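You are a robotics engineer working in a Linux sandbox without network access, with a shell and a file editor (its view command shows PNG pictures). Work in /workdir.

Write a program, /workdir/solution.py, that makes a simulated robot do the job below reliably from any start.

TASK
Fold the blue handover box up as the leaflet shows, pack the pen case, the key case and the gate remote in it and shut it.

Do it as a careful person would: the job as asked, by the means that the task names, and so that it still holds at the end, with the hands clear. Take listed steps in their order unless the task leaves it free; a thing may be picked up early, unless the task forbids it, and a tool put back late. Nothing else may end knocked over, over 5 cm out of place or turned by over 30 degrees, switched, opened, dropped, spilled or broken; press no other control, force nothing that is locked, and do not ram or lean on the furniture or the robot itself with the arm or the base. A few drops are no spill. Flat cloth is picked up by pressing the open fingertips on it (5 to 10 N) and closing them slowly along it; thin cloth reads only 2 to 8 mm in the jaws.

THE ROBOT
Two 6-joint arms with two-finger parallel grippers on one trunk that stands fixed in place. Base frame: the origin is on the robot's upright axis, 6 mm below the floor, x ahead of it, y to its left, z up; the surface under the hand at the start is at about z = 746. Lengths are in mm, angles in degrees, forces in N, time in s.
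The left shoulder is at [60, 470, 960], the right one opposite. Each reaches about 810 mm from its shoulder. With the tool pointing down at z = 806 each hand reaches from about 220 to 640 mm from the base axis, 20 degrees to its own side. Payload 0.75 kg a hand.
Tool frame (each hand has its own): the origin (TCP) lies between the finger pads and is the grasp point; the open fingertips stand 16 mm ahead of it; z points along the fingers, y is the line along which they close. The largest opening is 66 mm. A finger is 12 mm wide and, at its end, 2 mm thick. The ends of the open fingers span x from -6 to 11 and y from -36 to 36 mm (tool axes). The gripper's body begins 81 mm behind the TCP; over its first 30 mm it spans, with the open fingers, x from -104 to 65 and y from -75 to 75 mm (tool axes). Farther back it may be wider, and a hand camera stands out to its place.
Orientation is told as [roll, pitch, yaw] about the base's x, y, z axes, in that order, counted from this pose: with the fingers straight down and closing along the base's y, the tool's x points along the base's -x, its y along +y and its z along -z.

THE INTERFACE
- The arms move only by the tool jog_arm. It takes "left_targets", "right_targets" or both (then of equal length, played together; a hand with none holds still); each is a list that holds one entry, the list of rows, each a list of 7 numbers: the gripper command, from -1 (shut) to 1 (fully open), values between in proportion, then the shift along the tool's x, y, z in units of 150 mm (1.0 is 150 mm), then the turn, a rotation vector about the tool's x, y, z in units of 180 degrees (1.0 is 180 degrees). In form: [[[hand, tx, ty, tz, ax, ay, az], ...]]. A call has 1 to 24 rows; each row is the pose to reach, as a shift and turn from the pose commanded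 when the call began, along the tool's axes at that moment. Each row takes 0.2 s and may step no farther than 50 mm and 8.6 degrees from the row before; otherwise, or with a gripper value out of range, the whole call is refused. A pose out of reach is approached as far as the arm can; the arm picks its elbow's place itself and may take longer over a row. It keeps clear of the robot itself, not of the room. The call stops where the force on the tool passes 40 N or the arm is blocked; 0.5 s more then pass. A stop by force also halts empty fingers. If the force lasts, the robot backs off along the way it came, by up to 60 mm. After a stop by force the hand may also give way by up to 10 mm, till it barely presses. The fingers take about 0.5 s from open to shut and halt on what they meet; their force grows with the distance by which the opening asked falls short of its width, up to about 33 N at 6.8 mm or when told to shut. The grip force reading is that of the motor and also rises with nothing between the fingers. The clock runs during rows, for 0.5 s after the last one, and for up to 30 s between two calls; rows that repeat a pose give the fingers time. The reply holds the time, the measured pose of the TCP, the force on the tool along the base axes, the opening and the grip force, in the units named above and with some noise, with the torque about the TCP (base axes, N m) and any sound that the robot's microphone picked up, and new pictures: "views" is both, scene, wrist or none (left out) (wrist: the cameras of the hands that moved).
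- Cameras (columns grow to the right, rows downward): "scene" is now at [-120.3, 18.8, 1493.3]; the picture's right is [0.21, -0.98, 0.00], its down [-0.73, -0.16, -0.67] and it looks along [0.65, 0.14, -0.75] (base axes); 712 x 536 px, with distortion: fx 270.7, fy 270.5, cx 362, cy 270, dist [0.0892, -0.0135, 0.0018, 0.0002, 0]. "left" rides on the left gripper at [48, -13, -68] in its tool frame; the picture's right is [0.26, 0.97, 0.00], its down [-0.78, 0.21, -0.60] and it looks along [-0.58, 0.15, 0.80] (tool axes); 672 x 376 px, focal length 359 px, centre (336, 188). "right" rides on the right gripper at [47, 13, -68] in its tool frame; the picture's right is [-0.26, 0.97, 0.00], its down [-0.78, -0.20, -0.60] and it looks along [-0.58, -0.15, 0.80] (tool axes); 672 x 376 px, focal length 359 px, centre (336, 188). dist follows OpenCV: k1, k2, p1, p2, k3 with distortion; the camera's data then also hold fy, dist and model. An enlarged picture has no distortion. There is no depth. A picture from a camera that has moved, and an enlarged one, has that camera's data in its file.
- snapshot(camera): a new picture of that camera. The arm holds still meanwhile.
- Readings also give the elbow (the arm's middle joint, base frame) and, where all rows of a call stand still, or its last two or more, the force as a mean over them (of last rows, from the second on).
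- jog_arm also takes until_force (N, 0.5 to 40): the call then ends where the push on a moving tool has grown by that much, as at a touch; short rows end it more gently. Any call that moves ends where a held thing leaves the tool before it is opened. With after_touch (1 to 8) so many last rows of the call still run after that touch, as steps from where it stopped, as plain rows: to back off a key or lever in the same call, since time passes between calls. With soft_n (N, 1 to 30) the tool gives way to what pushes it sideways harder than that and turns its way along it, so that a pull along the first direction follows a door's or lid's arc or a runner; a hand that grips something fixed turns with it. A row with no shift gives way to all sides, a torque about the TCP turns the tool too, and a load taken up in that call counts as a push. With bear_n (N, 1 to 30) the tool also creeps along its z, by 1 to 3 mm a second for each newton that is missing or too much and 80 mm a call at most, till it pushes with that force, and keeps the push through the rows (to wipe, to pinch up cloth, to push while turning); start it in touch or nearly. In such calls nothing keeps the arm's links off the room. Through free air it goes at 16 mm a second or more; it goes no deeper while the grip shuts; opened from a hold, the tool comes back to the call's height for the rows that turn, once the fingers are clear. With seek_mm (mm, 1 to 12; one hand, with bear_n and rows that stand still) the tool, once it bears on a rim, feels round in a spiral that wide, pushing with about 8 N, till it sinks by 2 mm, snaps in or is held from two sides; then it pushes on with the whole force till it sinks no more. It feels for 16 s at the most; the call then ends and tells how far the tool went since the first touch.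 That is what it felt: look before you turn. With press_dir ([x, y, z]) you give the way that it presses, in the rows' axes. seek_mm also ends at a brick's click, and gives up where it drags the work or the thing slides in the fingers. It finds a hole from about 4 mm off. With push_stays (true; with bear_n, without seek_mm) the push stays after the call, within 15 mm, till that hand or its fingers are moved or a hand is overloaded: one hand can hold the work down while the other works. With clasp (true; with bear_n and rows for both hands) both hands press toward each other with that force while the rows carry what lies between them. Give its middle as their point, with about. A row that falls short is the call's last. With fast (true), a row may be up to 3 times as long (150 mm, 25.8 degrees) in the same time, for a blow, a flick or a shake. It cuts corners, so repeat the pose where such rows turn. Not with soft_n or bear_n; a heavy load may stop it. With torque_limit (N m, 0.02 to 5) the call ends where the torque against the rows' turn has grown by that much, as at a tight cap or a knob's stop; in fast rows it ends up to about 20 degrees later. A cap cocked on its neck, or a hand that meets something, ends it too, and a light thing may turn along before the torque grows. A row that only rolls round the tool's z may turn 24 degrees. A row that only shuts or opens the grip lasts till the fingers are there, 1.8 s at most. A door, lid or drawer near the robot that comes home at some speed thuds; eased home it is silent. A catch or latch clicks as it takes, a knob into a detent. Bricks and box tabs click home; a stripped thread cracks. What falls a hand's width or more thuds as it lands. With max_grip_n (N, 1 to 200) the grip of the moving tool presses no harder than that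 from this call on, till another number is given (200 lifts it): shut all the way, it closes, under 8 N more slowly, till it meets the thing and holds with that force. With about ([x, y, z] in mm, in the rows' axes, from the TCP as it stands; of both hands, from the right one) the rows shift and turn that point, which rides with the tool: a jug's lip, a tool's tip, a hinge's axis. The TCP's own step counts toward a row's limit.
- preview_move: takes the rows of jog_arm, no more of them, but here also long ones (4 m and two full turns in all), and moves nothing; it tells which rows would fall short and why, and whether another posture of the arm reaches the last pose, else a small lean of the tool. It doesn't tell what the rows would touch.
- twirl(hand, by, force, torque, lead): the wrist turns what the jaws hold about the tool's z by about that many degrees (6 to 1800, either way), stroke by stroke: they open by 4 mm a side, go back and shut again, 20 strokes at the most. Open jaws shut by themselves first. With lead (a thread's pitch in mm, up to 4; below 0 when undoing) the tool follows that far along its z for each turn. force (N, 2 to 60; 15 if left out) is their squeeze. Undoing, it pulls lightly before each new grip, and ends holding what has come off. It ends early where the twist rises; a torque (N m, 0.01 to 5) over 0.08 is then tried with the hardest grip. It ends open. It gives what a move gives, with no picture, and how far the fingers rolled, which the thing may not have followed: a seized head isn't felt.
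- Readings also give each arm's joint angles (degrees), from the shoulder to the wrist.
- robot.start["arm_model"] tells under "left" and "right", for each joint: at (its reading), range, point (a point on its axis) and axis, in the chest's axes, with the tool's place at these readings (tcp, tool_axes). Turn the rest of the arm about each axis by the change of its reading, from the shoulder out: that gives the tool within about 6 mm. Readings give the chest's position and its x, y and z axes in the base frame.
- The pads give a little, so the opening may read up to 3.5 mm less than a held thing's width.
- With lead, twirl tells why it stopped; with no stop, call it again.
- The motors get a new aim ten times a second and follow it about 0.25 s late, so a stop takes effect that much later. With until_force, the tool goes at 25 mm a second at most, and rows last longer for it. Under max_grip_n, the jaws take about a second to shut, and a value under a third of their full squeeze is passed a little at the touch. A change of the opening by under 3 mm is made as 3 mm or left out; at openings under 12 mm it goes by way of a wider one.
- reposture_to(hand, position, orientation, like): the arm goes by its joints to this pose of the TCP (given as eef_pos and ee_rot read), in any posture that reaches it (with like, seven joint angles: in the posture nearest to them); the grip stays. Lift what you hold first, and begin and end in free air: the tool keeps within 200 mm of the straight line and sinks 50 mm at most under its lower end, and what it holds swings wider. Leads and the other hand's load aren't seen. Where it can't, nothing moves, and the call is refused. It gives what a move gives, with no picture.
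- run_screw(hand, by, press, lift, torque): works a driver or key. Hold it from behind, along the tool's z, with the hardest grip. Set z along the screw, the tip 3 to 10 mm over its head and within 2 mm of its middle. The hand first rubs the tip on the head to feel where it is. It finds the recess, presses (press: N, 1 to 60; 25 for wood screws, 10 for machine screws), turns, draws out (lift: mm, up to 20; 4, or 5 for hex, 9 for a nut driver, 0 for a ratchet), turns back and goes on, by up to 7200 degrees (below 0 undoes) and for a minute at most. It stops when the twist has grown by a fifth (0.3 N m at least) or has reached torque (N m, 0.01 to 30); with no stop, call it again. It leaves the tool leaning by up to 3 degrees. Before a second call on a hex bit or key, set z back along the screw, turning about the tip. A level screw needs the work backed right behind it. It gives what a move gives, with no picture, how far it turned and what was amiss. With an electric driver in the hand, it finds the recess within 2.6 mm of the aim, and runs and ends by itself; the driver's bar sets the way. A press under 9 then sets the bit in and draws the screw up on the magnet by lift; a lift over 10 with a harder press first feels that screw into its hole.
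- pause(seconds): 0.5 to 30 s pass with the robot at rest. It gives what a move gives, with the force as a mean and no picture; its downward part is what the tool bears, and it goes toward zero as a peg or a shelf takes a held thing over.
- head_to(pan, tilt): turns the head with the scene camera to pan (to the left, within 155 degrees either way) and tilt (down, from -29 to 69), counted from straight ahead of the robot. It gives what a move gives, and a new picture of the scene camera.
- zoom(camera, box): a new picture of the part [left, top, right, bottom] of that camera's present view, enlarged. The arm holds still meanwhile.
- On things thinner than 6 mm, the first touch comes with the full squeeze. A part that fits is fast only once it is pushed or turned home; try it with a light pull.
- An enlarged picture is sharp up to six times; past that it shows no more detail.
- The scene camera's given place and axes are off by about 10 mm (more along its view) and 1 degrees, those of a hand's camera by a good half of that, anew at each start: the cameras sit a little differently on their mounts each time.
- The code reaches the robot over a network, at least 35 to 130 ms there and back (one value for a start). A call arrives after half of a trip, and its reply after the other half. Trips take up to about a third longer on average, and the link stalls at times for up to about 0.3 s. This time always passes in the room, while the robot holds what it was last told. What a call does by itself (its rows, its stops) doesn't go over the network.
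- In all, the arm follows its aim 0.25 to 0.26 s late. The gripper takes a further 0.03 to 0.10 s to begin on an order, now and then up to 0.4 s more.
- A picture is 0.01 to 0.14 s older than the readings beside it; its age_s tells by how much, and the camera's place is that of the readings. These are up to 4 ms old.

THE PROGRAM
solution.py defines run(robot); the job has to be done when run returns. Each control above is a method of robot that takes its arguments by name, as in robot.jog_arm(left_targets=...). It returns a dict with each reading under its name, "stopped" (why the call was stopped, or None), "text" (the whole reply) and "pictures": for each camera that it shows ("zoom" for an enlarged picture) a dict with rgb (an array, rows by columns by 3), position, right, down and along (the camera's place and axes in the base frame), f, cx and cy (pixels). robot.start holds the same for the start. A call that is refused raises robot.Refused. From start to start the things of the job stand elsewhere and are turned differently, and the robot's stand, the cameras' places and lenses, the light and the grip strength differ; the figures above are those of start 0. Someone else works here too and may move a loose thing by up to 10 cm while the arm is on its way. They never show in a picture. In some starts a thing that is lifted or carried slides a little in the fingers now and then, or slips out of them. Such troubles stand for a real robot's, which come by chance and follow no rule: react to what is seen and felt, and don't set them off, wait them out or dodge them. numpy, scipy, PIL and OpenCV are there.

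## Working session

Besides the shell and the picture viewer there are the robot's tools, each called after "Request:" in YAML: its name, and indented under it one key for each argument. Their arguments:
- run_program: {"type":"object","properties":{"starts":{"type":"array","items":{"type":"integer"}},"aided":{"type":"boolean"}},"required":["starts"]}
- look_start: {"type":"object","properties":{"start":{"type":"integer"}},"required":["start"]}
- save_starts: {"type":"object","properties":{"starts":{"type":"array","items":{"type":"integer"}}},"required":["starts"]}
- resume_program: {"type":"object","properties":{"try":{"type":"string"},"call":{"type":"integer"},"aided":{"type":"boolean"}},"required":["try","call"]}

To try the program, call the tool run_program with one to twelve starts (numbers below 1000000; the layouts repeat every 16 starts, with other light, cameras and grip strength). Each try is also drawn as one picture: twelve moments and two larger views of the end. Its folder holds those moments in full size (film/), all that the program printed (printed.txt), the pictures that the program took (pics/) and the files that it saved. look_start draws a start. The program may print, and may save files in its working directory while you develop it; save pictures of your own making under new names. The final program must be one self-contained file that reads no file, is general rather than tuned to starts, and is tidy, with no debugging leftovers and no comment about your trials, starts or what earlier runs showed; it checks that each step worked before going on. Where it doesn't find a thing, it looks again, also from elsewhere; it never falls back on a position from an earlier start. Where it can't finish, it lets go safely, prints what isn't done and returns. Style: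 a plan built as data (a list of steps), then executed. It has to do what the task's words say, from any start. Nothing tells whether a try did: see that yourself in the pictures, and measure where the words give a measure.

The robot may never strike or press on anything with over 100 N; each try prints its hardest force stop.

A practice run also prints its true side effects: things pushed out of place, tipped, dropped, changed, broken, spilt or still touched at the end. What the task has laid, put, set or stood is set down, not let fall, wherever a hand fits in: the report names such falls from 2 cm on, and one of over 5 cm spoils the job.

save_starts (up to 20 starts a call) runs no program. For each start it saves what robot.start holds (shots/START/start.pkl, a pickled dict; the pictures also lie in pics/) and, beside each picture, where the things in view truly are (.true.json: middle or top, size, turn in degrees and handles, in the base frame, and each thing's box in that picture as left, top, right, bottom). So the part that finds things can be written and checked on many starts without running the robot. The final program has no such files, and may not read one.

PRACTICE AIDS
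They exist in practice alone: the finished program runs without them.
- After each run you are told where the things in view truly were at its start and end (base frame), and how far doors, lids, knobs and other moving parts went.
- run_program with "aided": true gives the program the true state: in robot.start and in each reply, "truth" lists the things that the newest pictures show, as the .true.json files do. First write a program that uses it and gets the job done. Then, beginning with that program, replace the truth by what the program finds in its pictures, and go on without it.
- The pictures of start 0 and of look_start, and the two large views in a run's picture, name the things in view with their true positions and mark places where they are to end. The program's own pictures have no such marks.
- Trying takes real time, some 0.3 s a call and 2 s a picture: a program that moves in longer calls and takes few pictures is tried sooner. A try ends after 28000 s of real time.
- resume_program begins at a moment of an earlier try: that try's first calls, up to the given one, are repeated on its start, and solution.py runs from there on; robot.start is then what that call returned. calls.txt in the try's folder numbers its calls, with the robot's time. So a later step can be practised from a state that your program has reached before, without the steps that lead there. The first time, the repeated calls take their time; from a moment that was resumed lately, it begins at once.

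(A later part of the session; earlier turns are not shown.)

```bash
cd /workdir && cat src/g_fold.py
```

```text
# ---------------------------------------------------------------- folding

PRESS = 29.0
PINCH_X = 5.0


def set_down(arm, stance, x, height, roll, opening):
    """Lower the inner fingertip onto the card and press it. Returns the stance at the height felt."""
    arm.follow(stance.path((x, height, roll, opening), (x, 8, roll, opening), spacing=6) + stance.path(
        *[(x, z, roll, opening) for z in (8, 4, 2, 0)], (x, 0, roll, opening, 18)))
    note(CELL[0], f'pressed {stance.roll(arm):.1f}', arm, stance.inner)  #DEV
    if stance.tip(arm)[2] > 9:
        raise Trouble("a finger came down on raised card")
    return stance.moved(shift(Z * np.clip(stance.tip(arm)[2], -4, 4)))


def pinch_up(arm, stance, x, dip, wide, span, squeeze, roll, turn, wait):
    """Press the floor with one finger, pinch the side's edge with the other and roll it up. Returns whether the pinch held."""
    lean = dip
    for _ in range(2 if dip else 1):
        arm.follow(stance.path(*[(x, 0, lean, wide, PRESS)] * 3))
        lean += np.clip(dip - stance.roll(arm), -1.2, 2)
        print('   dip', round(stance.roll(arm), 1), round(lean, 1), end='')  #DEV
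    closing = stance.path((x, 0, lean, wide, PRESS), (x, 0, lean, span + x, PRESS))
    for goal in closing:
        goal.opening = span - 3.5
    arm.follow(closing, max_grip_n=squeeze)
    note(CELL[0], f'pinched {stance.roll(arm):.1f}', arm, stance.inner)  #DEV
    rolling = stance.path((x, 0, lean, arm.opening, PRESS, 3.5), (x, 0, roll, arm.opening, PRESS - roll / 6, 3))
    for goal in rolling:
        goal.opening = arm.grip
    arm.follow(rolling, turn=turn)
    held = arm.reply[arm.side + "_finger_force"] > 2
    arm.hold(wait if held else 0.5)
    note(CELL[0], f'held {stance.roll(arm):.1f}', arm, stance.inner)  #DEV
    arm.ease(0.7, 0.45)
    arm.follow(stance.path((x, 0, roll, arm.opening, 8), (x, 0, roll - 9, wide, 2), (x, 3, 0, wide), (x, 8, 0, wide)))
    return held


def crease_over(arm, stance, x, wide):
    """Press the floor with one finger, shut the jaws on the raised side and bend it past upright."""
    arm.follow(stance.path((x, 0, 0, wide, 15), (x, 0, 0, 0, 15)), max_grip_n=200)
    note(CELL[0], 'shut', arm, stance.inner)  #DEV
    if arm.opening < 5:
        arm.follow(stance.path((x, 0, 0, 0, 15), (x, 0, 32, 0, 10)), turn=2.5)
        arm.hold(4)
        note(CELL[0], f'over {stance.roll(arm):.1f}', arm, stance.inner)  #DEV
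        arm.follow(stance.path((x, 0, 32, 0, 10), (x, 0, 0, x, 3)))
    arm.follow(stance.path((x, 0, 0, x, 3), (x, 0, -3, x + 18), (x + 4, 12, -3, x + 26)))
    arm.move(shift(Z * 55) @ arm.target, pace=12)


# Lean and squeeze of the hand, tried in turn when the pinch pops off the card's edge: for a raised side, and for a flat one.
PINCHES = [(0, 17), (0, 21), (0, 14)], [(0, 17), (8, 14), (-8, 14), (0, 14), (8, 17), (-8, 17)]


def pinch_stroke(cell, name, dip, wide, pitch):
    keys = [(PINCH_X, 8, dip, wide)] + [(PINCH_X, 0, roll, 40) for roll in (16, 32, 48)]
    stroke = Stroke(cell, cell.left, [cell.box.crease(name)], keys, (pitch, *{0, 8, -8} - {pitch}), radii=(390, 490))
    stroke.bias *= 25
    return stroke


def order_sides(cell):
    """Begin with the side that is easier to get at; once it stands, the box can be moved by it."""
    cell.look()
    cell.sides.sort(key=lambda name: pinch_stroke(cell, name, 0, OPEN, 0).strains(cell.box.T[None]).min() + name[1] / 2)


def raise_side(cell, number):
    """Work a side up in stages, since the card takes a set only by and by."""
    name, arm, held = cell.sides[number], cell.left, False
    pinches = [list(choices) for choices in PINCHES]
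    for _ in range(14):
        rest = max(0.0, cell.angle(name, -3, 99))
        if rest > 58:
            return
        span, flat = SIDE_H * (cos(rest) - 0.09 * sin(rest)), bool(rest < 6)
        pitch, squeeze = pinches[flat][0]
        dip, wide = -125 / span * flat, min(OPEN, span + (13 if rest < 32 else 19))
        stroke = pinch_stroke(cell, name, dip, wide, pitch)
        place_for(cell, left_hold(cell), stroke)
        stance = set_down(arm, stroke.begin(), *stroke.keys[0])
        if rest >= 32:
            crease_over(arm, stance, PINCH_X, wide)
            continue
        stage = (47, 3, 6) if rest > 7 else (25, 1.5, 5) if held else (16, 1, 8)
        held = pinch_up(arm, stance, PINCH_X, dip, wide, span, squeeze, *stage)
        if not held:
            pinches[flat].append(pinches[flat].pop(0))
    raise Trouble("the side does not stay up")


def overbend_side(cell, number):
    """Grip a raised side and bend it far over the floor, so that it will rest nearly upright."""
    name, arm = cell.sides[number], cell.left
    rest = cell.angle(name, 45, 99)
    keys = [astride(rest, 70, 36), astride(rest, 34, 36)]
    keys += [(*astride(angle, 34, 0), 0.18 * (angle - rest)) for angle in np.linspace(rest, 145, 7)]
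    stroke = Stroke(cell, arm, [cell.box.crease(name)], keys)
    place_for(cell, left_hold(cell), stroke)
    stance = stroke.begin()
    arm.follow(stance.path(*keys[:2], spacing=6))
    arm.settle(1)
    clamp(arm)
    arm.follow(stance.path(*keys[2:]))
    arm.hold(10)
    note(cell, f'overbent {stance.roll(arm):.1f}', arm, stance.inner)  #DEV
    arm.follow(stance.path(*keys[:3:-1], astride(88, 34, 0), spacing=6))
    arm.jaws(30, 3)
    arm.withdraw(45)
    cell.box = cell.box.folded({("front ear", name[1]): -8.0, ("back ear", name[1]): -8.0})
    if cell.angle(name, 45, 99) < 79:
        raise Trouble("the side leans out")


def ear_stroke(cell, name, most):
    """Stroke with one finger standing on the floor, while the other one closes and turns toward it and takes the ear along."""
    box, arm = Box(np.eye(4), cell.box.folds), cell.left
    rest, card, others = box.folds[name], box.raised_points(), box.raised_points(carried_by(name))
    hinge = vec(name[1] * SIDE_X, PANELS[name][1][1], CARD / 2)
    along, inward = -Y * np.sign(hinge[1]), -X * name[1]
    sense = np.cross(inward, along)[2]

    def frame(end, radius):
        return pose(spin(Z * heading(inward)), hinge + radius * (inward * sin(end) - along * cos(end)))

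    def merit(plan):
        start, end, radius = plan
        stances = [Pivot(frame(end, radius), inner=inner) for inner in (1, -1)]
        room = min(7, *[arm.clearance(card, stance.pose(0, 0, sense * start, OPEN), OPEN) for stance in stances])
        room += min(0, arm.clearance(others, stances[0].pose(0, 0, sense * end, 3), 3)) / 8
        return min(end, rest + 95) + 12 * room + 0.3 * radius

    def sound(plan):
        """Whether the moving finger meets the ear, and the standing one keeps out of the floor's slots."""
        start, end, radius = plan
        return 17 < radius * cos(end - rest) + OPEN * sin(start - rest) < 44 and abs(frame(end, radius)[1, 3] - SLOTS[0][:, 1].mean()) > 10

    start, end, radius = max(filter(sound, itertools.product(rest + np.arange(0, 30, 7), range(most, 69, -10), (40, 45, 50))), key=merit)
    print('  ear plan', round(start), end, radius, round(arm.clearance(card, Pivot(frame(end, radius)).pose(0, 0, sense * start, OPEN), OPEN), 1))  #DEV
    keys = [(0, 62, sense * start, OPEN), *np.linspace((0, 0, sense * start, OPEN, 18), (0, 0, sense * end, 3, 18), 5)]
    return Stroke(cell, arm, [frame(end, radius)], keys, radii=(330, 520), kind=Pivot)


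def sweep_ear(stroke):
    arm, keys = stroke.arm, stroke.keys
    stance = set_down(arm, stroke.begin(), *keys[0])
    arm.follow(stance.path(*keys[1:], spacing=4), max_grip_n=200)
    arm.hold(8)
    note(CELL[0], 'swept', arm, stance.inner)  #DEV
    arm.follow(stance.path(*[(*key[:4], 8) for key in keys[:1:-1]], spacing=5), turn=6)
    arm.move(shift(Z * 65) @ arm.target, pace=12)


def turn_ear_in(cell, name, least, most):
    for count in range(6):
        cell.look({("side", name[1]): (60, 99), name: (-15, 120)})
        if cell.box.folds[name] > least - max(0, count - 2):
            return
        stroke = ear_stroke(cell, name, most)
        place_for(cell, left_hold(cell), stroke)
        sweep_ear(stroke)
    raise Trouble("the ear does not stay in")


def straighten_side(cell, s):
    cell.look({("side", s): (60, 99)})
    place_for(cell, left_hold(cell), side_grip(cell, s))
    Hold(side_grip(cell, s)).release()
    cell.look({("side", s): (60, 99)})


def beneath(angle, reach):
    """Key with the lower finger of the open, leaning hand under a panel that stands at this angle."""
    return -reach * cos(angle) + OPEN * cos(45), max(6, reach * sin(angle)) + OPEN * sin(45), -45, OPEN


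def sweep_up(cell, arm, name, along, length, end, grip, lift):
    """One hand lifts the box, so that the other gets a finger under this panel and can swing it up."""
    reach = length - 22
    keys = [beneath(0, length + 13), beneath(0, reach + 4), beneath(1000 / reach, reach)]
    keys += [beneath(angle, reach) for angle in range(20, end + 1, 10)]
    stroke = Stroke(cell, arm, [cell.box.crease(name, along)], keys, (0, 10, -10, 20, -20))
    hold = hold_for(cell, grip, stroke)
    stance = stroke.begin()
    hold.lift(*lift)
    arm.follow(stance.path(*keys[:3]))
    hold.press(-8 * Z)
    note(cell, 'under', arm, -stance.inner)  #DEV
    arm.follow(stance.path(*keys[2:], spacing=length / 38))
    arm.hold(8)
    note(cell, 'up', arm, -stance.inner)  #DEV
    arm.follow(stance.path(*keys[:4:-1], beneath(35, length + 22), spacing=length / 25))
    hold.press(0 * Z)


def raise_front(cell):
    for _ in range(4):
        if cell.angle("front", -3, 75) > 22:
            return
        sweep_up(cell, cell.right, "front", -55, 110, 70, left_hold(cell), (30, 0))
    raise Trouble("the front wall does not stay up")


def tucking(angle, roll, press):
    """Key with one finger outside the front wall and the other on the inner wall, which is bent down by this angle."""
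    x, z = vec(3, 53) + 39 * vec(cos(angle), -sin(angle)) + CARD / 2 * vec(sin(angle), cos(angle))
    return x, z, roll, (x + 3) / cos(roll), press, 0


# The jaws bend the two creases of the wall's top, each in turn, against the floor.
BENDING = [(-62, 50, -45, 35), (-52, 33, -45, 18), *[(-55, 26, -38, 0)] * 4, *[(-58, 9, -22, 0)] * 4, (-48, 26, -30, 20),
           *[(-42, 22, -35, 14)] * 3, *[(-44, 18, -35, 0)] * 4, (-47, 6, -18, 0, 3), (-47, 1, -5, 0, 6), (-47, 1, 16, 0, 7)]
UNBENDING = [(-45, 3, -15, 8), (-42, 20, -20, 22), (-50, 80, -25, 36), (-95, 85, -35, 10)]
# One finger pushes the front wall upright, while the other takes the inner wall over and down.
ROLLING = [(-90, 46, -35, 10, 0, 0), (-66, 46, -35, 20, 0, 0), (-50, 56, -35, 40, 1, 2.5), (-32, 62, -38, 55, 2, 3),
           (-6, 63, -42, 62, 3, 3.5), (5, 64, -43, 42, 2, 4), (20, 70, -43, 46, 1, 4), (29, 70, -42, 50, 1, 4),
           (35, 69, -42, 54, 2, 4), (39, 52, -28, 50, 10, 1), tucking(20, -20, 10), tucking(35, -15, 9),
           tucking(55, -8, 7), tucking(75, -3, 5), tucking(88, 0, 4)]
# An inner wall that hangs over already must not be pressed before the front wall stands.
ROLLING_AGAIN = [ROLLING[4], ROLLING[6], (35, 66, -42, 48, 2, 4), (39, 45, -28, 45, 5, 3)] + ROLLING[10:]
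FRONT_CREASES = {"front": (0, 99), "top": (30, 60), "inner": (-60, 135)}
LOCKED = dict.fromkeys([*FRONT_CREASES, *itertools.product(("side", "front ear"), (-1, 1))], 90)


def anchor_for(cell, stroke):
    """Place the box for a stroke of the right hand, and hold its floor down with the left."""
    if cell.hold and not cell.hold.opening:
        if stroke.strains(cell.box.T[None]).min() < 1.5:
            return
        cell.hold.release()
        cell.look()
    anchor = floor_press(cell, -30)
    place_for(cell, left_hold(cell), anchor, stroke)
    Hold(anchor).press(-26 * Z - 5 * cell.box.T[:3, 1])
    cell.look()


def bend_top(cell):
    arm = cell.right
    for _ in range(3):
        cell.look(FRONT_CREASES)
        if cell.box.folds["top"] + cell.box.folds["inner"] > 35:
            return
        entry = (*astride(cell.box.folds["front"], 118, 45)[:2], -45, 45)
        frames = [cell.box.crease("front", along) for along in (-10, -40, -60)]
        stroke = Stroke(cell, arm, frames, [entry] + BENDING, (-25, -15, -33), twists=(0, 0.6))
        anchor_for(cell, stroke)
        stance = stroke.begin()
        arm.follow(stance.path(*stroke.keys, spacing=2.5), max_grip_n=200)
        arm.hold(9)
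        note(cell, 'bent', arm, stance.inner)  #DEV
        arm.follow(stance.path(BENDING[-1], *UNBENDING, spacing=4))
    raise Trouble("the wall's top takes no crease")


def roll_over(arm, stance, keys):
    """Follow the keys one by one, and correct the push by how far the fingertip lags or runs ahead."""
    extra = np.zeros(6)
    for last, key in zip(keys, keys[1:]):
        arm.follow(stance.path(last + extra, key + extra, spacing=2.5), max_grip_n=200)
        note(CELL[0], f'rolled {key[0] - 79:.0f},{key[1] + 1.5:.0f} x{extra[5]:.1f}', arm, stance.inner)  #DEV
        lag = (key[0] - stance.tip(arm)[0]) / arm.compliance(stance.frame[:3, 0])
        extra[5] = max(-1.5, extra[5] + np.clip(0.8 * lag, -1.5, 1.5))


def work_down(arm, stance):
    """Squeeze the doubled wall, and rock the jaws down it till they have dragged its tabs into the slots."""
    clamp(arm, 26)
    arm.hold(3)
    rocking = [about(arm.tip(), arm.tool[:3, 1], rock) @ arm.tool for rock in (0, 8, -8, 8, -8, 0)]
    rocking = [T for T in rocking if arm.margin(T) >= min(1, arm.margin(rocking[0]))]
    for count in range(7):
        press = min(20, 8 + 6 * count) if count < 3 or arm.opening < 10 else 10
        arm.follow([Goal(T, 0, -Z * press) for T in rocking])
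        note(CELL[0], f'rocked {press}', arm)  #DEV
        if arm.clicks or stance.tip(arm)[2] < 3:
            break
    arm.unload()


def seat_tabs(arm, stance):
    """Get the tabs into their slots, with a fresh grip if need be, and press them home by the wall's top."""
    for count in range(3):
        if count:
            arm.jaws(15, 3)
            arm.move(stance.pose(11, 18, 0, 15))
        work_down(arm, stance)
        if arm.clicks:
            break
    arm.jaws(26, 3)
    note(CELL[0], 'opened', arm)  #DEV
    arm.move(stance.pose(16.5, 64, 0, 26))
    arm.move(stance.pose(6, 62, 0, 0), 0)
    arm.settle(1)
    arm.follow(stance.path((6, 62, 0, 0), (6, 54, 0, 0), (6, 53.5, 0, 0, 24), spacing=2))
    arm.hold(4)
    note(CELL[0], 'top', arm)  #DEV
    arm.unload()
    arm.move(stance.pose(6, 70, 0, 0))


def front_is_locked(cell):
    """Whether the tabs were heard to click, and the wall is seen to stand by itself."""
    if not cell.right.clicks:
        return False
    cell.park(*cell.free_arms())
    view = cell.box_view({})
    box = track(view, cell.box.folded(LOCKED), {})
    locked = Edges(view, box).agree(110)
    view.hide([apply(box.T, solid) for solid in box.solids()])
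    leaning = np.vstack([box.folded({"front": angle, "top": 55, "inner": 30}).points()[::3] for angle in (20, 45, 70)])
    locked &= view.sample((view.card > 0.6) * (1 - view.hidden), view.project(leaning)[None], 0).sum() < 60
    looked(cell, view, box, FRONT_CREASES, locked)  #DEV
    if locked:
        cell.box = box
    return locked


def lock_front(cell):
    """The left hand holds the floor down, while the right rolls the inner wall over the front ears."""
    if front_is_locked(cell):
        return
    cell.look(FRONT_CREASES)
    arm, folds = cell.right, cell.box.folds
    keys = ROLLING_AGAIN if folds["front"] > 35 and folds["top"] + folds["inner"] > 90 else ROLLING
    stroke = Stroke(cell, arm, [cell.box.crease("front", -20)], keys, (-25, -15, -35, -40), (1,), (1, 1.35, 0.65))
    anchor_for(cell, stroke)
    if folds["front"] > 82:
        stance = stroke.stances[stroke.easiest()].moved(cell.box.T)
        approach(cell, arm, stance.pose(24, 66, 0, 36), 36)
        arm.move(stance.pose(24, 16, 0, 36))
    else:
        stance, arm.clicks = stroke.begin(), 0
        roll_over(arm, stance, keys)
    seat_tabs(arm, stance)
    cell.park(arm)
    cell.hold.release()
    if not front_is_locked(cell):
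        raise Trouble("the front wall has not locked")


def raise_back(cell):
    for _ in range(4):
        cell.look({"back": (-3, 75), "lid": (-6, 60)})
        if cell.box.folds["back"] > 30:
            return
        sweep_up(cell, cell.left, "back", 0, 242, 90, front_grip(cell), (26, 3))
    raise Trouble("the back wall does not stay up")


def turning_stroke(cell, name, along, reach, end, pitches, back):
    rest = cell.box.folds[name]
    keys = [astride(rest, reach, 36)] + [astride(angle, reach, 0) for angle in np.linspace(rest, end, 10)]
    return Stroke(cell, cell.left, [cell.box.crease(name, along)], keys, pitches, back=back)


def turn_panel(stroke, reach, sprung):
    """Grip a panel, bend it about its crease, and let go of it at the angle to which it will spring back."""
    arm, stance = stroke.arm, stroke.begin()
    clamp(arm)
    arm.follow(stance.path(*stroke.keys[1:], spacing=5.1), turn=5.5)
    arm.hold(8)
    note(CELL[0], 'turned', arm)  #DEV
    arm.follow(stance.path(*[astride(angle, reach, 0) for angle in np.linspace(stroke.keys[-1][2] + 90, sprung, 13)], spacing=6), turn=6)
    arm.jaws(26, 3)
    arm.withdraw(-1.6 * stroke.back[2, 3])


def wing_angle(cell, s):
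    cell.look({"back": (21, 66), "flap": (-27, 6), ("wing", s): (-6, 111)})
    return cell.box.folds["wing", s]


def fold_wing(cell, s):
    """Grip a wing by its end and bend it over the lid."""
    for _ in range(4):
        if wing_angle(cell, s) > 70:
            return
        stroke = turning_stroke(cell, ("wing", s), 250, 27, 148, (s * 72, s * 66, s * 77), 60)
        hold_for(cell, front_grip(cell), stroke)
        turn_panel(stroke, 27, 87)
    raise Trouble("the wing does not stay in")


def nipping(angle, slack=0):
    """Key with one pad on the edge of a wing that is bent to this angle, and the other fingertip so far short of the lid."""
    roll = np.interp(angle, (132, 160), (55, 78))
    along, closing = vec(sin(roll), cos(roll)), vec(-cos(roll), sin(roll))
    tip = vec(np.interp(angle, (132, 160), (58, 53)), -CARD)
    opening = (WING_H * vec(-cos(angle), sin(angle)) - (0, CARD / 2) - tip) @ closing
    return np.append(tip - slack * closing - 8 * along - (0, 1.5), (roll, min(OPEN, opening + slack)))


def nip_wing(cell, s):
    """Squeeze a wing toward the lid, so that it will lean in a little and pass the box's side."""
    name, arm = ("wing", s), cell.left
    for end in (160, 163, 166):
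        fold_wing(cell, s)
        # The open hand tips the wing in first, since an upright one would jam between the pads.
        tipping = nipping(115, 11)
        keys = [tipping - (88, 0, 0, 0), tipping] + [nipping(angle) for angle in np.linspace(115, end, 7)]
        stroke = Stroke(cell, arm, [cell.box.crease(name, 237)], keys, s * vec(132, 126, 120, 139), (-s,), back=25)
        hold_for(cell, front_grip(cell), stroke)
        stance = stroke.begin()
        arm.follow(stance.path(*keys[:2], spacing=8))
        note(cell, 'tipped', arm, 0, 'slh')  #DEV
        arm.follow(stance.path(*keys[1:], spacing=12), max_grip_n=200)
        arm.hold(8)
        note(cell, 'nipped', arm, 0, 'slh')  #DEV
        arm.follow(stance.path(*keys[::-1], spacing=12))
        arm.withdraw(50)
        rest = wing_angle(cell, s)
        if rest > 90:
            return
    if rest < 86:
        raise Trouble("the wing leans out")


FLAP_REST = 63.0


def fold_flap(cell):
    """Bend the flap so far that it goes into the box, yet springs against the front wall and holds the lid shut."""
    end = 108.0
    for count in range(5):
        cell.look({"back": (21, 66), "flap": (-27, 105)})
        rest = cell.box.folds["flap"]
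        if rest > FLAP_REST - 7:
            return
        end += min(15, FLAP_REST - rest) * (count > 0 and rest > 30)
        stroke = turning_stroke(cell, "flap", 0, 18, end, (0, 12, -12, 24, -24), 40)
        place_for(cell, front_grip(cell), stroke)
        cell.park(cell.right)
        turn_panel(stroke, 18, FLAP_REST)
    raise Trouble("the flap does not stay in")
```

```bash
cd /workdir && cat src/f_stroke.py src/i_run.py
```

```text
# ---------------------------------------------------------------- strokes and holds

MOST_STRAIN = 20.0


class Stance:
    """A way to hold the hand in a frame: the jaws close along its x, and the hand leans along its y by pitch.

    A key is (x, z, roll, opening, press, push): where the inner fingertip is, how far the hand is rolled over
    toward x, the jaws' opening, and the forces down and along x, which may be left out."""

    def __init__(self, frame, pitch=0.0, inner=1, twist=0.0):
        self.frame, self.pitch, self.inner, self.twist = frame, pitch, inner, twist

    def moved(self, T):
        return type(self)(T @ self.frame, self.pitch, self.inner, self.twist)

    def pose(self, x, z, roll, opening, *forces):
        R = spin(Y * roll) @ spin(X * self.pitch * (1 + self.twist * roll / 45)) @ tool_axes(-Z, X * self.inner)
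        low_corner = 5 * R[:, 0] * np.sign(self.pitch) * self.inner
        return self.frame @ tool_at(vec(x, 0, z + 1.7 * max(0.0, sin(roll))) + low_corner, R, self.inner, opening)

    def path(self, *keys, spacing=3.01):
        """Goals from the first key through the others, close enough to follow in straight lines."""
        keys, goals = [np.pad(key, (0, 6 - len(key))) for key in keys], []
        for a, b in zip(keys, keys[1:]):
            for key in np.linspace(a, b, 2 + int(np.abs(b - a).max() / spacing))[1:]:
                goals.append(Goal(self.pose(*key), key[3], self.frame[:3, :3] @ vec(key[5], 0, -key[4]), self.inner))
        return goals

    def tip(self, arm):
        return apply(inverse(self.frame), arm.tip(self.inner))

    def roll(self, arm):
        closing = self.frame[:3, :3].T @ arm.tool[:3, 1] * self.inner
        return heading(vec(closing[0], -closing[2]))


class Pivot(Stance):
    """A stance with the hand upright, in which a key's roll turns it about the inner fingertip instead."""

    def pose(self, x, z, roll, opening, *forces):
        return Stance(self.frame @ pose(spin(Z * roll)), inner=self.inner).pose(x, z, 4, opening)


def astride(angle, reach, opening):
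    """Key with the jaws astride a panel that stands at this angle, and their tips this far from its crease."""
    return -reach * cos(angle) + opening / 2 * sin(angle), reach * sin(angle) + opening / 2 * cos(angle) - CARD / 2, angle - 90, opening


def shortfall(margin):
    return np.maximum(0, 10 - margin) ** 2 / 10


class Stroke:
    """A hand's motion through keys at the box, and the stances in which it may be made.

    The first frame, pitch and twist are preferred, and so is a distance from the shoulder within radii.
    The hand comes in along its fingers from back millimetres off. As a grip, it leaves creases at the angles in sets."""

    def __init__(self, cell, arm, frames, keys, pitches=(0,), inners=(1, -1), twists=(0,), radii=(0, 999), back=0, kind=Stance, sets=()):
        self.cell, self.arm, self.keys, self.radii, self.back, self.sets = cell, arm, keys, radii, shift(-Z * back), dict(sets)
        self.stances = [kind(*choice) for choice in itertools.product(frames, pitches, inners, twists)]
        self.poses = np.array([[way.pose(*keys[0]) @ self.back] + [way.pose(*key) for key in keys] for way in self.stances])
        hand = np.vstack([part[:8] for part in arm.hand_parts(np.eye(4), keys[0][3])])
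        self.corners = np.hstack([apply(self.poses[:, index], hand) for index in (0, -1)]
                                 + [apply(self.poses[:, index], hand[16:]) for index in (1, (len(keys) + 1) // 2)])
        self.bias = np.array([abs(way.pitch - pitches[0]) / 40 + abs(way.twist - twists[0]) + norm((way.frame - frames[0])[:3, 3]) / 25
                              for way in self.stances])
        # A stretched arm meters forces badly.
        self.elbow_share = 0.3 if max(norm(key[4:]) for key in keys) > 8 else 0.7

    def strains(self, places):
        """How awkward each stance is with the box at each of these places."""
        poses = places[:, None, None] @ self.poses
        q = self.arm.solve(poses)
        margin = np.minimum((q - JOINT_LOW) * (1, 1, 1, 1, 2, 1), JOINT_HIGH - q).min((2, 3))
        margin = np.minimum(margin, self.elbow_share * (q[..., 2].min(2) - JOINT_LOW[2]))
        radius = np.hypot(*(poses[:, :, 1, :2, 3] - self.arm.shoulder[:2]).T).T
        strain = self.bias + shortfall(margin) + ((radius - np.clip(radius, *self.radii)) / 25) ** 2
        strain += 100 * (np.abs(np.diff(q, axis=2)) > 120).any((2, 3))
        place, way = np.nonzero(strain < MOST_STRAIN)
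        strain[place, way] += shortfall(self.cell.room(apply(places[place], self.corners[way])) - 5)
        return strain

    def easiest(self):
        strains = self.strains(self.cell.box.T[None])[0]
        if strains.min() > MOST_STRAIN:
            raise Trouble(f"the {self.arm.side} hand cannot get at the box")
        return np.argmin(strains + 0.002 * np.abs(self.arm.solve(self.cell.box.T @ self.poses[:, 0]) - self.arm.aim).sum(1))

    def begin(self, way=None):
        """Bring the hand to the first key, and return its stance in the room."""
        way = self.easiest() if way is None else way
        stance = self.stances[way].moved(self.cell.box.T)
        print('  stroke', self.arm.side, stance.pitch, stance.inner, stance.twist, self.strains(self.cell.box.T[None])[0, way].round(1))  #DEV
        approach(self.cell, self.arm, stance.pose(*self.keys[0]), self.keys[0][3], self.back)
        return stance


def approach(cell, arm, T, opening, back=np.eye(4)):
    """Bring a hand to a pose at the box; after a long way, see first that the box is still there."""
    if arm.astray or norm(pose_vector(inverse(T) @ arm.target)) > 25:
        cell.go(arm, arm.raised(T @ back, cell.table + 62), opening)
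        if not cell.hold:
            cell.check_box()
    arm.move(T, opening)
    arm.settle()


class Hold:
    """A hand's hold on the box: a grip on a wall, or fingertips pressed on the floor."""

    def __init__(self, stroke, way=None):
        self.cell, self.arm, self.stroke, self.opening = stroke.cell, stroke.arm, stroke, stroke.keys[0][3]
        self.way = stroke.easiest() if way is None else way
        self.cell.park(self.arm.partner)
        self.arm.follow(stroke.begin(self.way).path(*stroke.keys))
        self.cell.hold = self
        if self.opening:
            self.arm.settle(2.5, 2)
            clamp(self.arm)
            self.cell.box = self.cell.box.folded(stroke.sets)
        self.down = shift(Z * (self.arm.tool - self.arm.target)[2, 3]) @ self.arm.target

    def carry(self, places):
        self.cell.park(self.arm.partner)
        grip = inverse(self.cell.box.T) @ self.down
        self.down = places[-1] @ grip
        if self.opening:
            goals = [Goal(shift(Z * 4) @ T @ grip, 0) for T in places] + [Goal(self.down, 0)]
        else:
            goals = [Goal(T @ grip, 0, 2 * unit((T - last)[:3, 3]) - 10 * Z) for last, T in zip(places, places[1:])]
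        self.arm.follow(goals)
        self.arm.settle(3)
        self.cell.box.T = places[-1]

    def lift(self, height, tilt):
        self.arm.move(shift(Z * height) @ about(self.arm.tip(), self.cell.box.T[:3, 0], tilt) @ self.down, pace=5, turn=1)

    def press(self, force):
        self.arm.follow([Goal(self.down, 0, force)] * 3, pace=4, turn=1)

    def release(self):
        self.cell.hold = None
        self.arm.unload()
        if self.opening:
            self.arm.jaws(self.opening, 3)
            self.arm.withdraw(60)
        else:
            self.arm.follow([Goal(shift(Z * height) @ self.arm.target, 0) for height in (2, 5, 10, 65)])


def clamp(arm, most=12):
    arm.jaws(0, 4, max_grip_n=200)
    note(CELL[0], 'clamp', arm)  #DEV
    if not 1 < arm.opening < most:
        raise Trouble(f"the {arm.side} hand missed the card")


def floor_press(cell, roll=0):
    keys = [(44, 8, roll, 0), (44, 2, roll, 0), (44, 0, roll, 0), (44, 0, roll, 0, 10)]
    return Stroke(cell, cell.left, [cell.box.crease("back", 5)], keys, (0, -15, 15))


def side_grip(cell, s):
    """A grip that also sets the side upright."""
    name, keys = ("side", s), [(15, 70, 0, 44), (16, 23, 0, 44), astride(94, 23, 44)]
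    return Stroke(cell, cell.left, [cell.box.crease(name, -10)], keys, s * vec(20, 8, 32, 42), sets={name: max(88, cell.box.folds[name])})


def left_hold(cell):
    """The left hand's way to move the box: by a side that stands, or else by dragging the flat blank."""
    standing = [s for s in (-1, 1) if cell.box.folds["side", s] > 58]
    return side_grip(cell, standing[0]) if standing else floor_press(cell)


def front_grip(cell):
    return Stroke(cell, cell.right, [cell.box.crease("front", -10)], [(17.5, 62, 0, 28), (17.5, 14, 0, 28)], (-30, -20, -40, -48), (1,))


# Places of the box are searched on a grid of x, y and yaw; a step of it counts as much as this strain.
GRID_STEP = vec(15, 15, 10)
STEP_COST = 0.15 * np.linalg.norm(np.mgrid[-1:2, -1:2, -1:2], axis=0)


def places_around(T, turns):
    """Grid of poses with this one in its middle."""
    x, y, yaw = (np.mgrid[-13:14, -20:21, -turns:turns + 1].T * GRID_STEP).T
    places = np.zeros(x.shape + (4, 4)) + [T @ pose(spin(Z * turn)) for turn in yaw[0, 0]]
    places[..., :2, 3] += np.stack([x, y], axis=-1)
    return places


def travel_costs(passable):
    """Cost of the cheapest way from the middle of a grid to each of its cells."""
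    costs = np.full(passable.shape, np.inf)
    costs.flat[costs.size // 2] = 0 if passable.flat[costs.size // 2] else np.inf
    while True:
        spread = np.where(passable, grey_erosion(costs, structure=-STEP_COST, mode="nearest"), np.inf)
        if (spread == costs).all():
            return costs
        costs = spread


def cheapest_way(costs, end):
    """The cells from the middle of a grid to this one."""
    padded, cells = np.pad(costs, 1, constant_values=np.inf), [end]
    while costs[cells[0]] > 0:
        around = padded[tuple(slice(i, i + 3) for i in cells[0])] + 0.99 * STEP_COST
        cells.insert(0, tuple(np.add(cells[0], np.unravel_index(around.argmin(), around.shape)) - 1))
    return tuple(np.transpose(cells))


def plan_move(cell, grip, strokes, bound):
    """The grip's stance and the places along the way to where strain and travel add up to least, if that is under bound."""
    grid = places_around(cell.box.T, 20 if grip.keys[0][3] else 0)
    places, middle = grid.reshape(-1, 4, 4), grid[..., 0, 0].size // 2
    overhang = outside(cell.table_top, apply(places, cell.box.solids()[0])).max(1)
    chosen = np.flatnonzero(overhang <= max(0, overhang[middle]))
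    room = np.full(len(places), -99.0)
    room[chosen] = cell.room(apply(places[chosen], cell.box.rim()))
    chosen = np.flatnonzero(room >= min(12, room[middle] - 1))
    gripping = np.full((len(places), len(grip.stances)), np.inf)
    gripping[chosen] = grip.strains(places[chosen])
    ways = [cell.hold.way] if cell.hold else range(len(grip.stances))
    costs = [travel_costs(gripping[:, way].reshape(grid.shape[:3]) < max(8, min(MOST_STRAIN, gripping[middle, way] + 1))) for way in ways]
    totals = np.array([cost.ravel() + gripping[:, way] + gripping[middle, way] / 2 for way, cost in zip(ways, costs)]) + shortfall(room - 10)
    order, best = np.argsort(totals.min(0)), None
    for chosen in np.array_split(order, len(order) // 400):
        sums = totals[:, chosen].min(0)
        if sums[0] >= bound:
            break
        sums += sum(stroke.strains(places[chosen]).min(1) for stroke in strokes)
        if sums.min() < bound:
            bound, best = sums.min(), chosen[sums.argmin()]
    if best is None:
        return None, []
    index = totals[:, best].argmin()
    print('  plan', round(bound, 1), places[best][:2, 3].round(), round(heading(places[best][:, 0])), [round(float(s.strains(places[[best]]).min()), 1) for s in (grip, *strokes)])  #DEV
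    return ways[index], grid[cheapest_way(costs[index], np.unravel_index(best, grid.shape[:3]))]


def strain_here(cell, strokes):
    return sum(stroke.strains(cell.box.T[None]).min() for stroke in strokes)


def hold_for(cell, grip, *strokes):
    """Take hold of the box by this grip, and bring it to where these strokes come easily."""
    for _ in range(3):
        way, places = plan_move(cell, cell.hold.stroke if cell.hold else grip, strokes, 3 * MOST_STRAIN)
        hold = cell.hold or Hold(grip, way)
        if len(places) > 1:
            hold.carry(places)
        cell.look()
        if len(places) < 2 or strain_here(cell, strokes) < 8:
            break
    return hold


def place_for(cell, grip, *strokes, bearable=1.0):
    """Leave the box lying free where these strokes come easily. Returns whether a hand had to be laid on it."""
    strain = strain_here(cell, strokes)
    if strain > bearable:
        way, places = plan_move(cell, cell.hold.stroke if cell.hold else grip, strokes, strain - bearable * (not cell.hold))
        if len(places) > 1:
            (cell.hold or Hold(grip, way)).carry(places)
    if not cell.hold:
        return False
    cell.hold.release()
    cell.look()
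    return True


# ---------------------------------------------------------------- the plan

PLAN = [
    ("find the flat blank", find_the_blank),
    ("find the tray and the leaflet's stand", map_the_table),
    ("calibrate the left hand", calibrate, "left"),
    ("calibrate the right hand", calibrate, "right"),
    ("choose the side to begin with", order_sides),
    ("raise the first side", raise_side, 0),
    ("crease the first side well", overbend_side, 0),
    ("raise the second side", raise_side, 1),
    ("crease the second side well", overbend_side, 1),
    ("turn in the left back ear", turn_ear_in, ("back ear", -1), 84, 152),
    ("turn in the left front ear", turn_ear_in, ("front ear", -1), 80, 146),
    ("turn in the right front ear", turn_ear_in, ("front ear", 1), 80, 146),
    ("turn in the right back ear", turn_ear_in, ("back ear", 1), 84, 152),
    ("set the right side upright again", straighten_side, 1),
    ("raise the front wall", raise_front),
    ("crease the front wall's top", bend_top),
    ("roll the inner wall over into its slots", lock_front),
    ("square the left back ear", turn_ear_in, ("back ear", -1), 83, 146),
    ("square the right back ear", turn_ear_in, ("back ear", 1), 83, 146),
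    ("raise the back wall", raise_back),
    ("fold in the lid's left wing", fold_wing, -1),
    ("crease the left wing well", nip_wing, -1),
    ("fold in the lid's right wing", fold_wing, 1),
    ("crease the right wing well", nip_wing, 1),
    ("fold in the lid's flap", fold_flap),
    ("pack the pen case", pack, PEN_CASE),
    ("pack the key case", pack, KEY_CASE),
    ("pack the gate remote", pack, REMOTE),
    ("see that all three lie in the box", pack, PEN_CASE, KEY_CASE, REMOTE),
    ("shut the lid", shut_lid),
]


def let_go(cell):
    """Free both hands from whatever they hold or touch, and take them away."""
    cell.hold = None
    for arm in sorted(cell.arms, key=lambda arm: -arm.tip()[2]):
        for _ in range(3):
            try:
                arm.recover()
                if arm.tip()[2] < cell.table + 220:
                    if arm.grip == 0 and arm.opening > 25:
                        arm.move(shift(Z * (cell.table + 12 - arm.tip()[2])) @ arm.target, pace=5)
                    arm.jaws(min(OPEN, arm.opening + 12), 3)
                    arm.withdraw(60)
                cell.park(arm)
                break
            except (Trouble, cell.robot.Refused) as trouble:
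                print(f"While letting go: {trouble}")


def carry_out(cell, what, step, *arguments):
    """Do one step of the plan, beginning it afresh after trouble. Returns whether it is done."""
    for _ in range(6):
        try:
            step(cell, *arguments)
            return True
        except (Trouble, cell.robot.Refused) as trouble:
            print(f"While trying to {what}: {trouble}")
            troubled(cell)  #DEV
            let_go(cell)
    return False


def run(robot):
    cell = Cell(robot)
    for number, entry in enumerate(PLAN):
        if not carry_out(cell, *entry):
            print("Not done:", "; ".join(what for what, *_ in PLAN[number:]))
            return
    print("The box is folded, packed and shut.")
```

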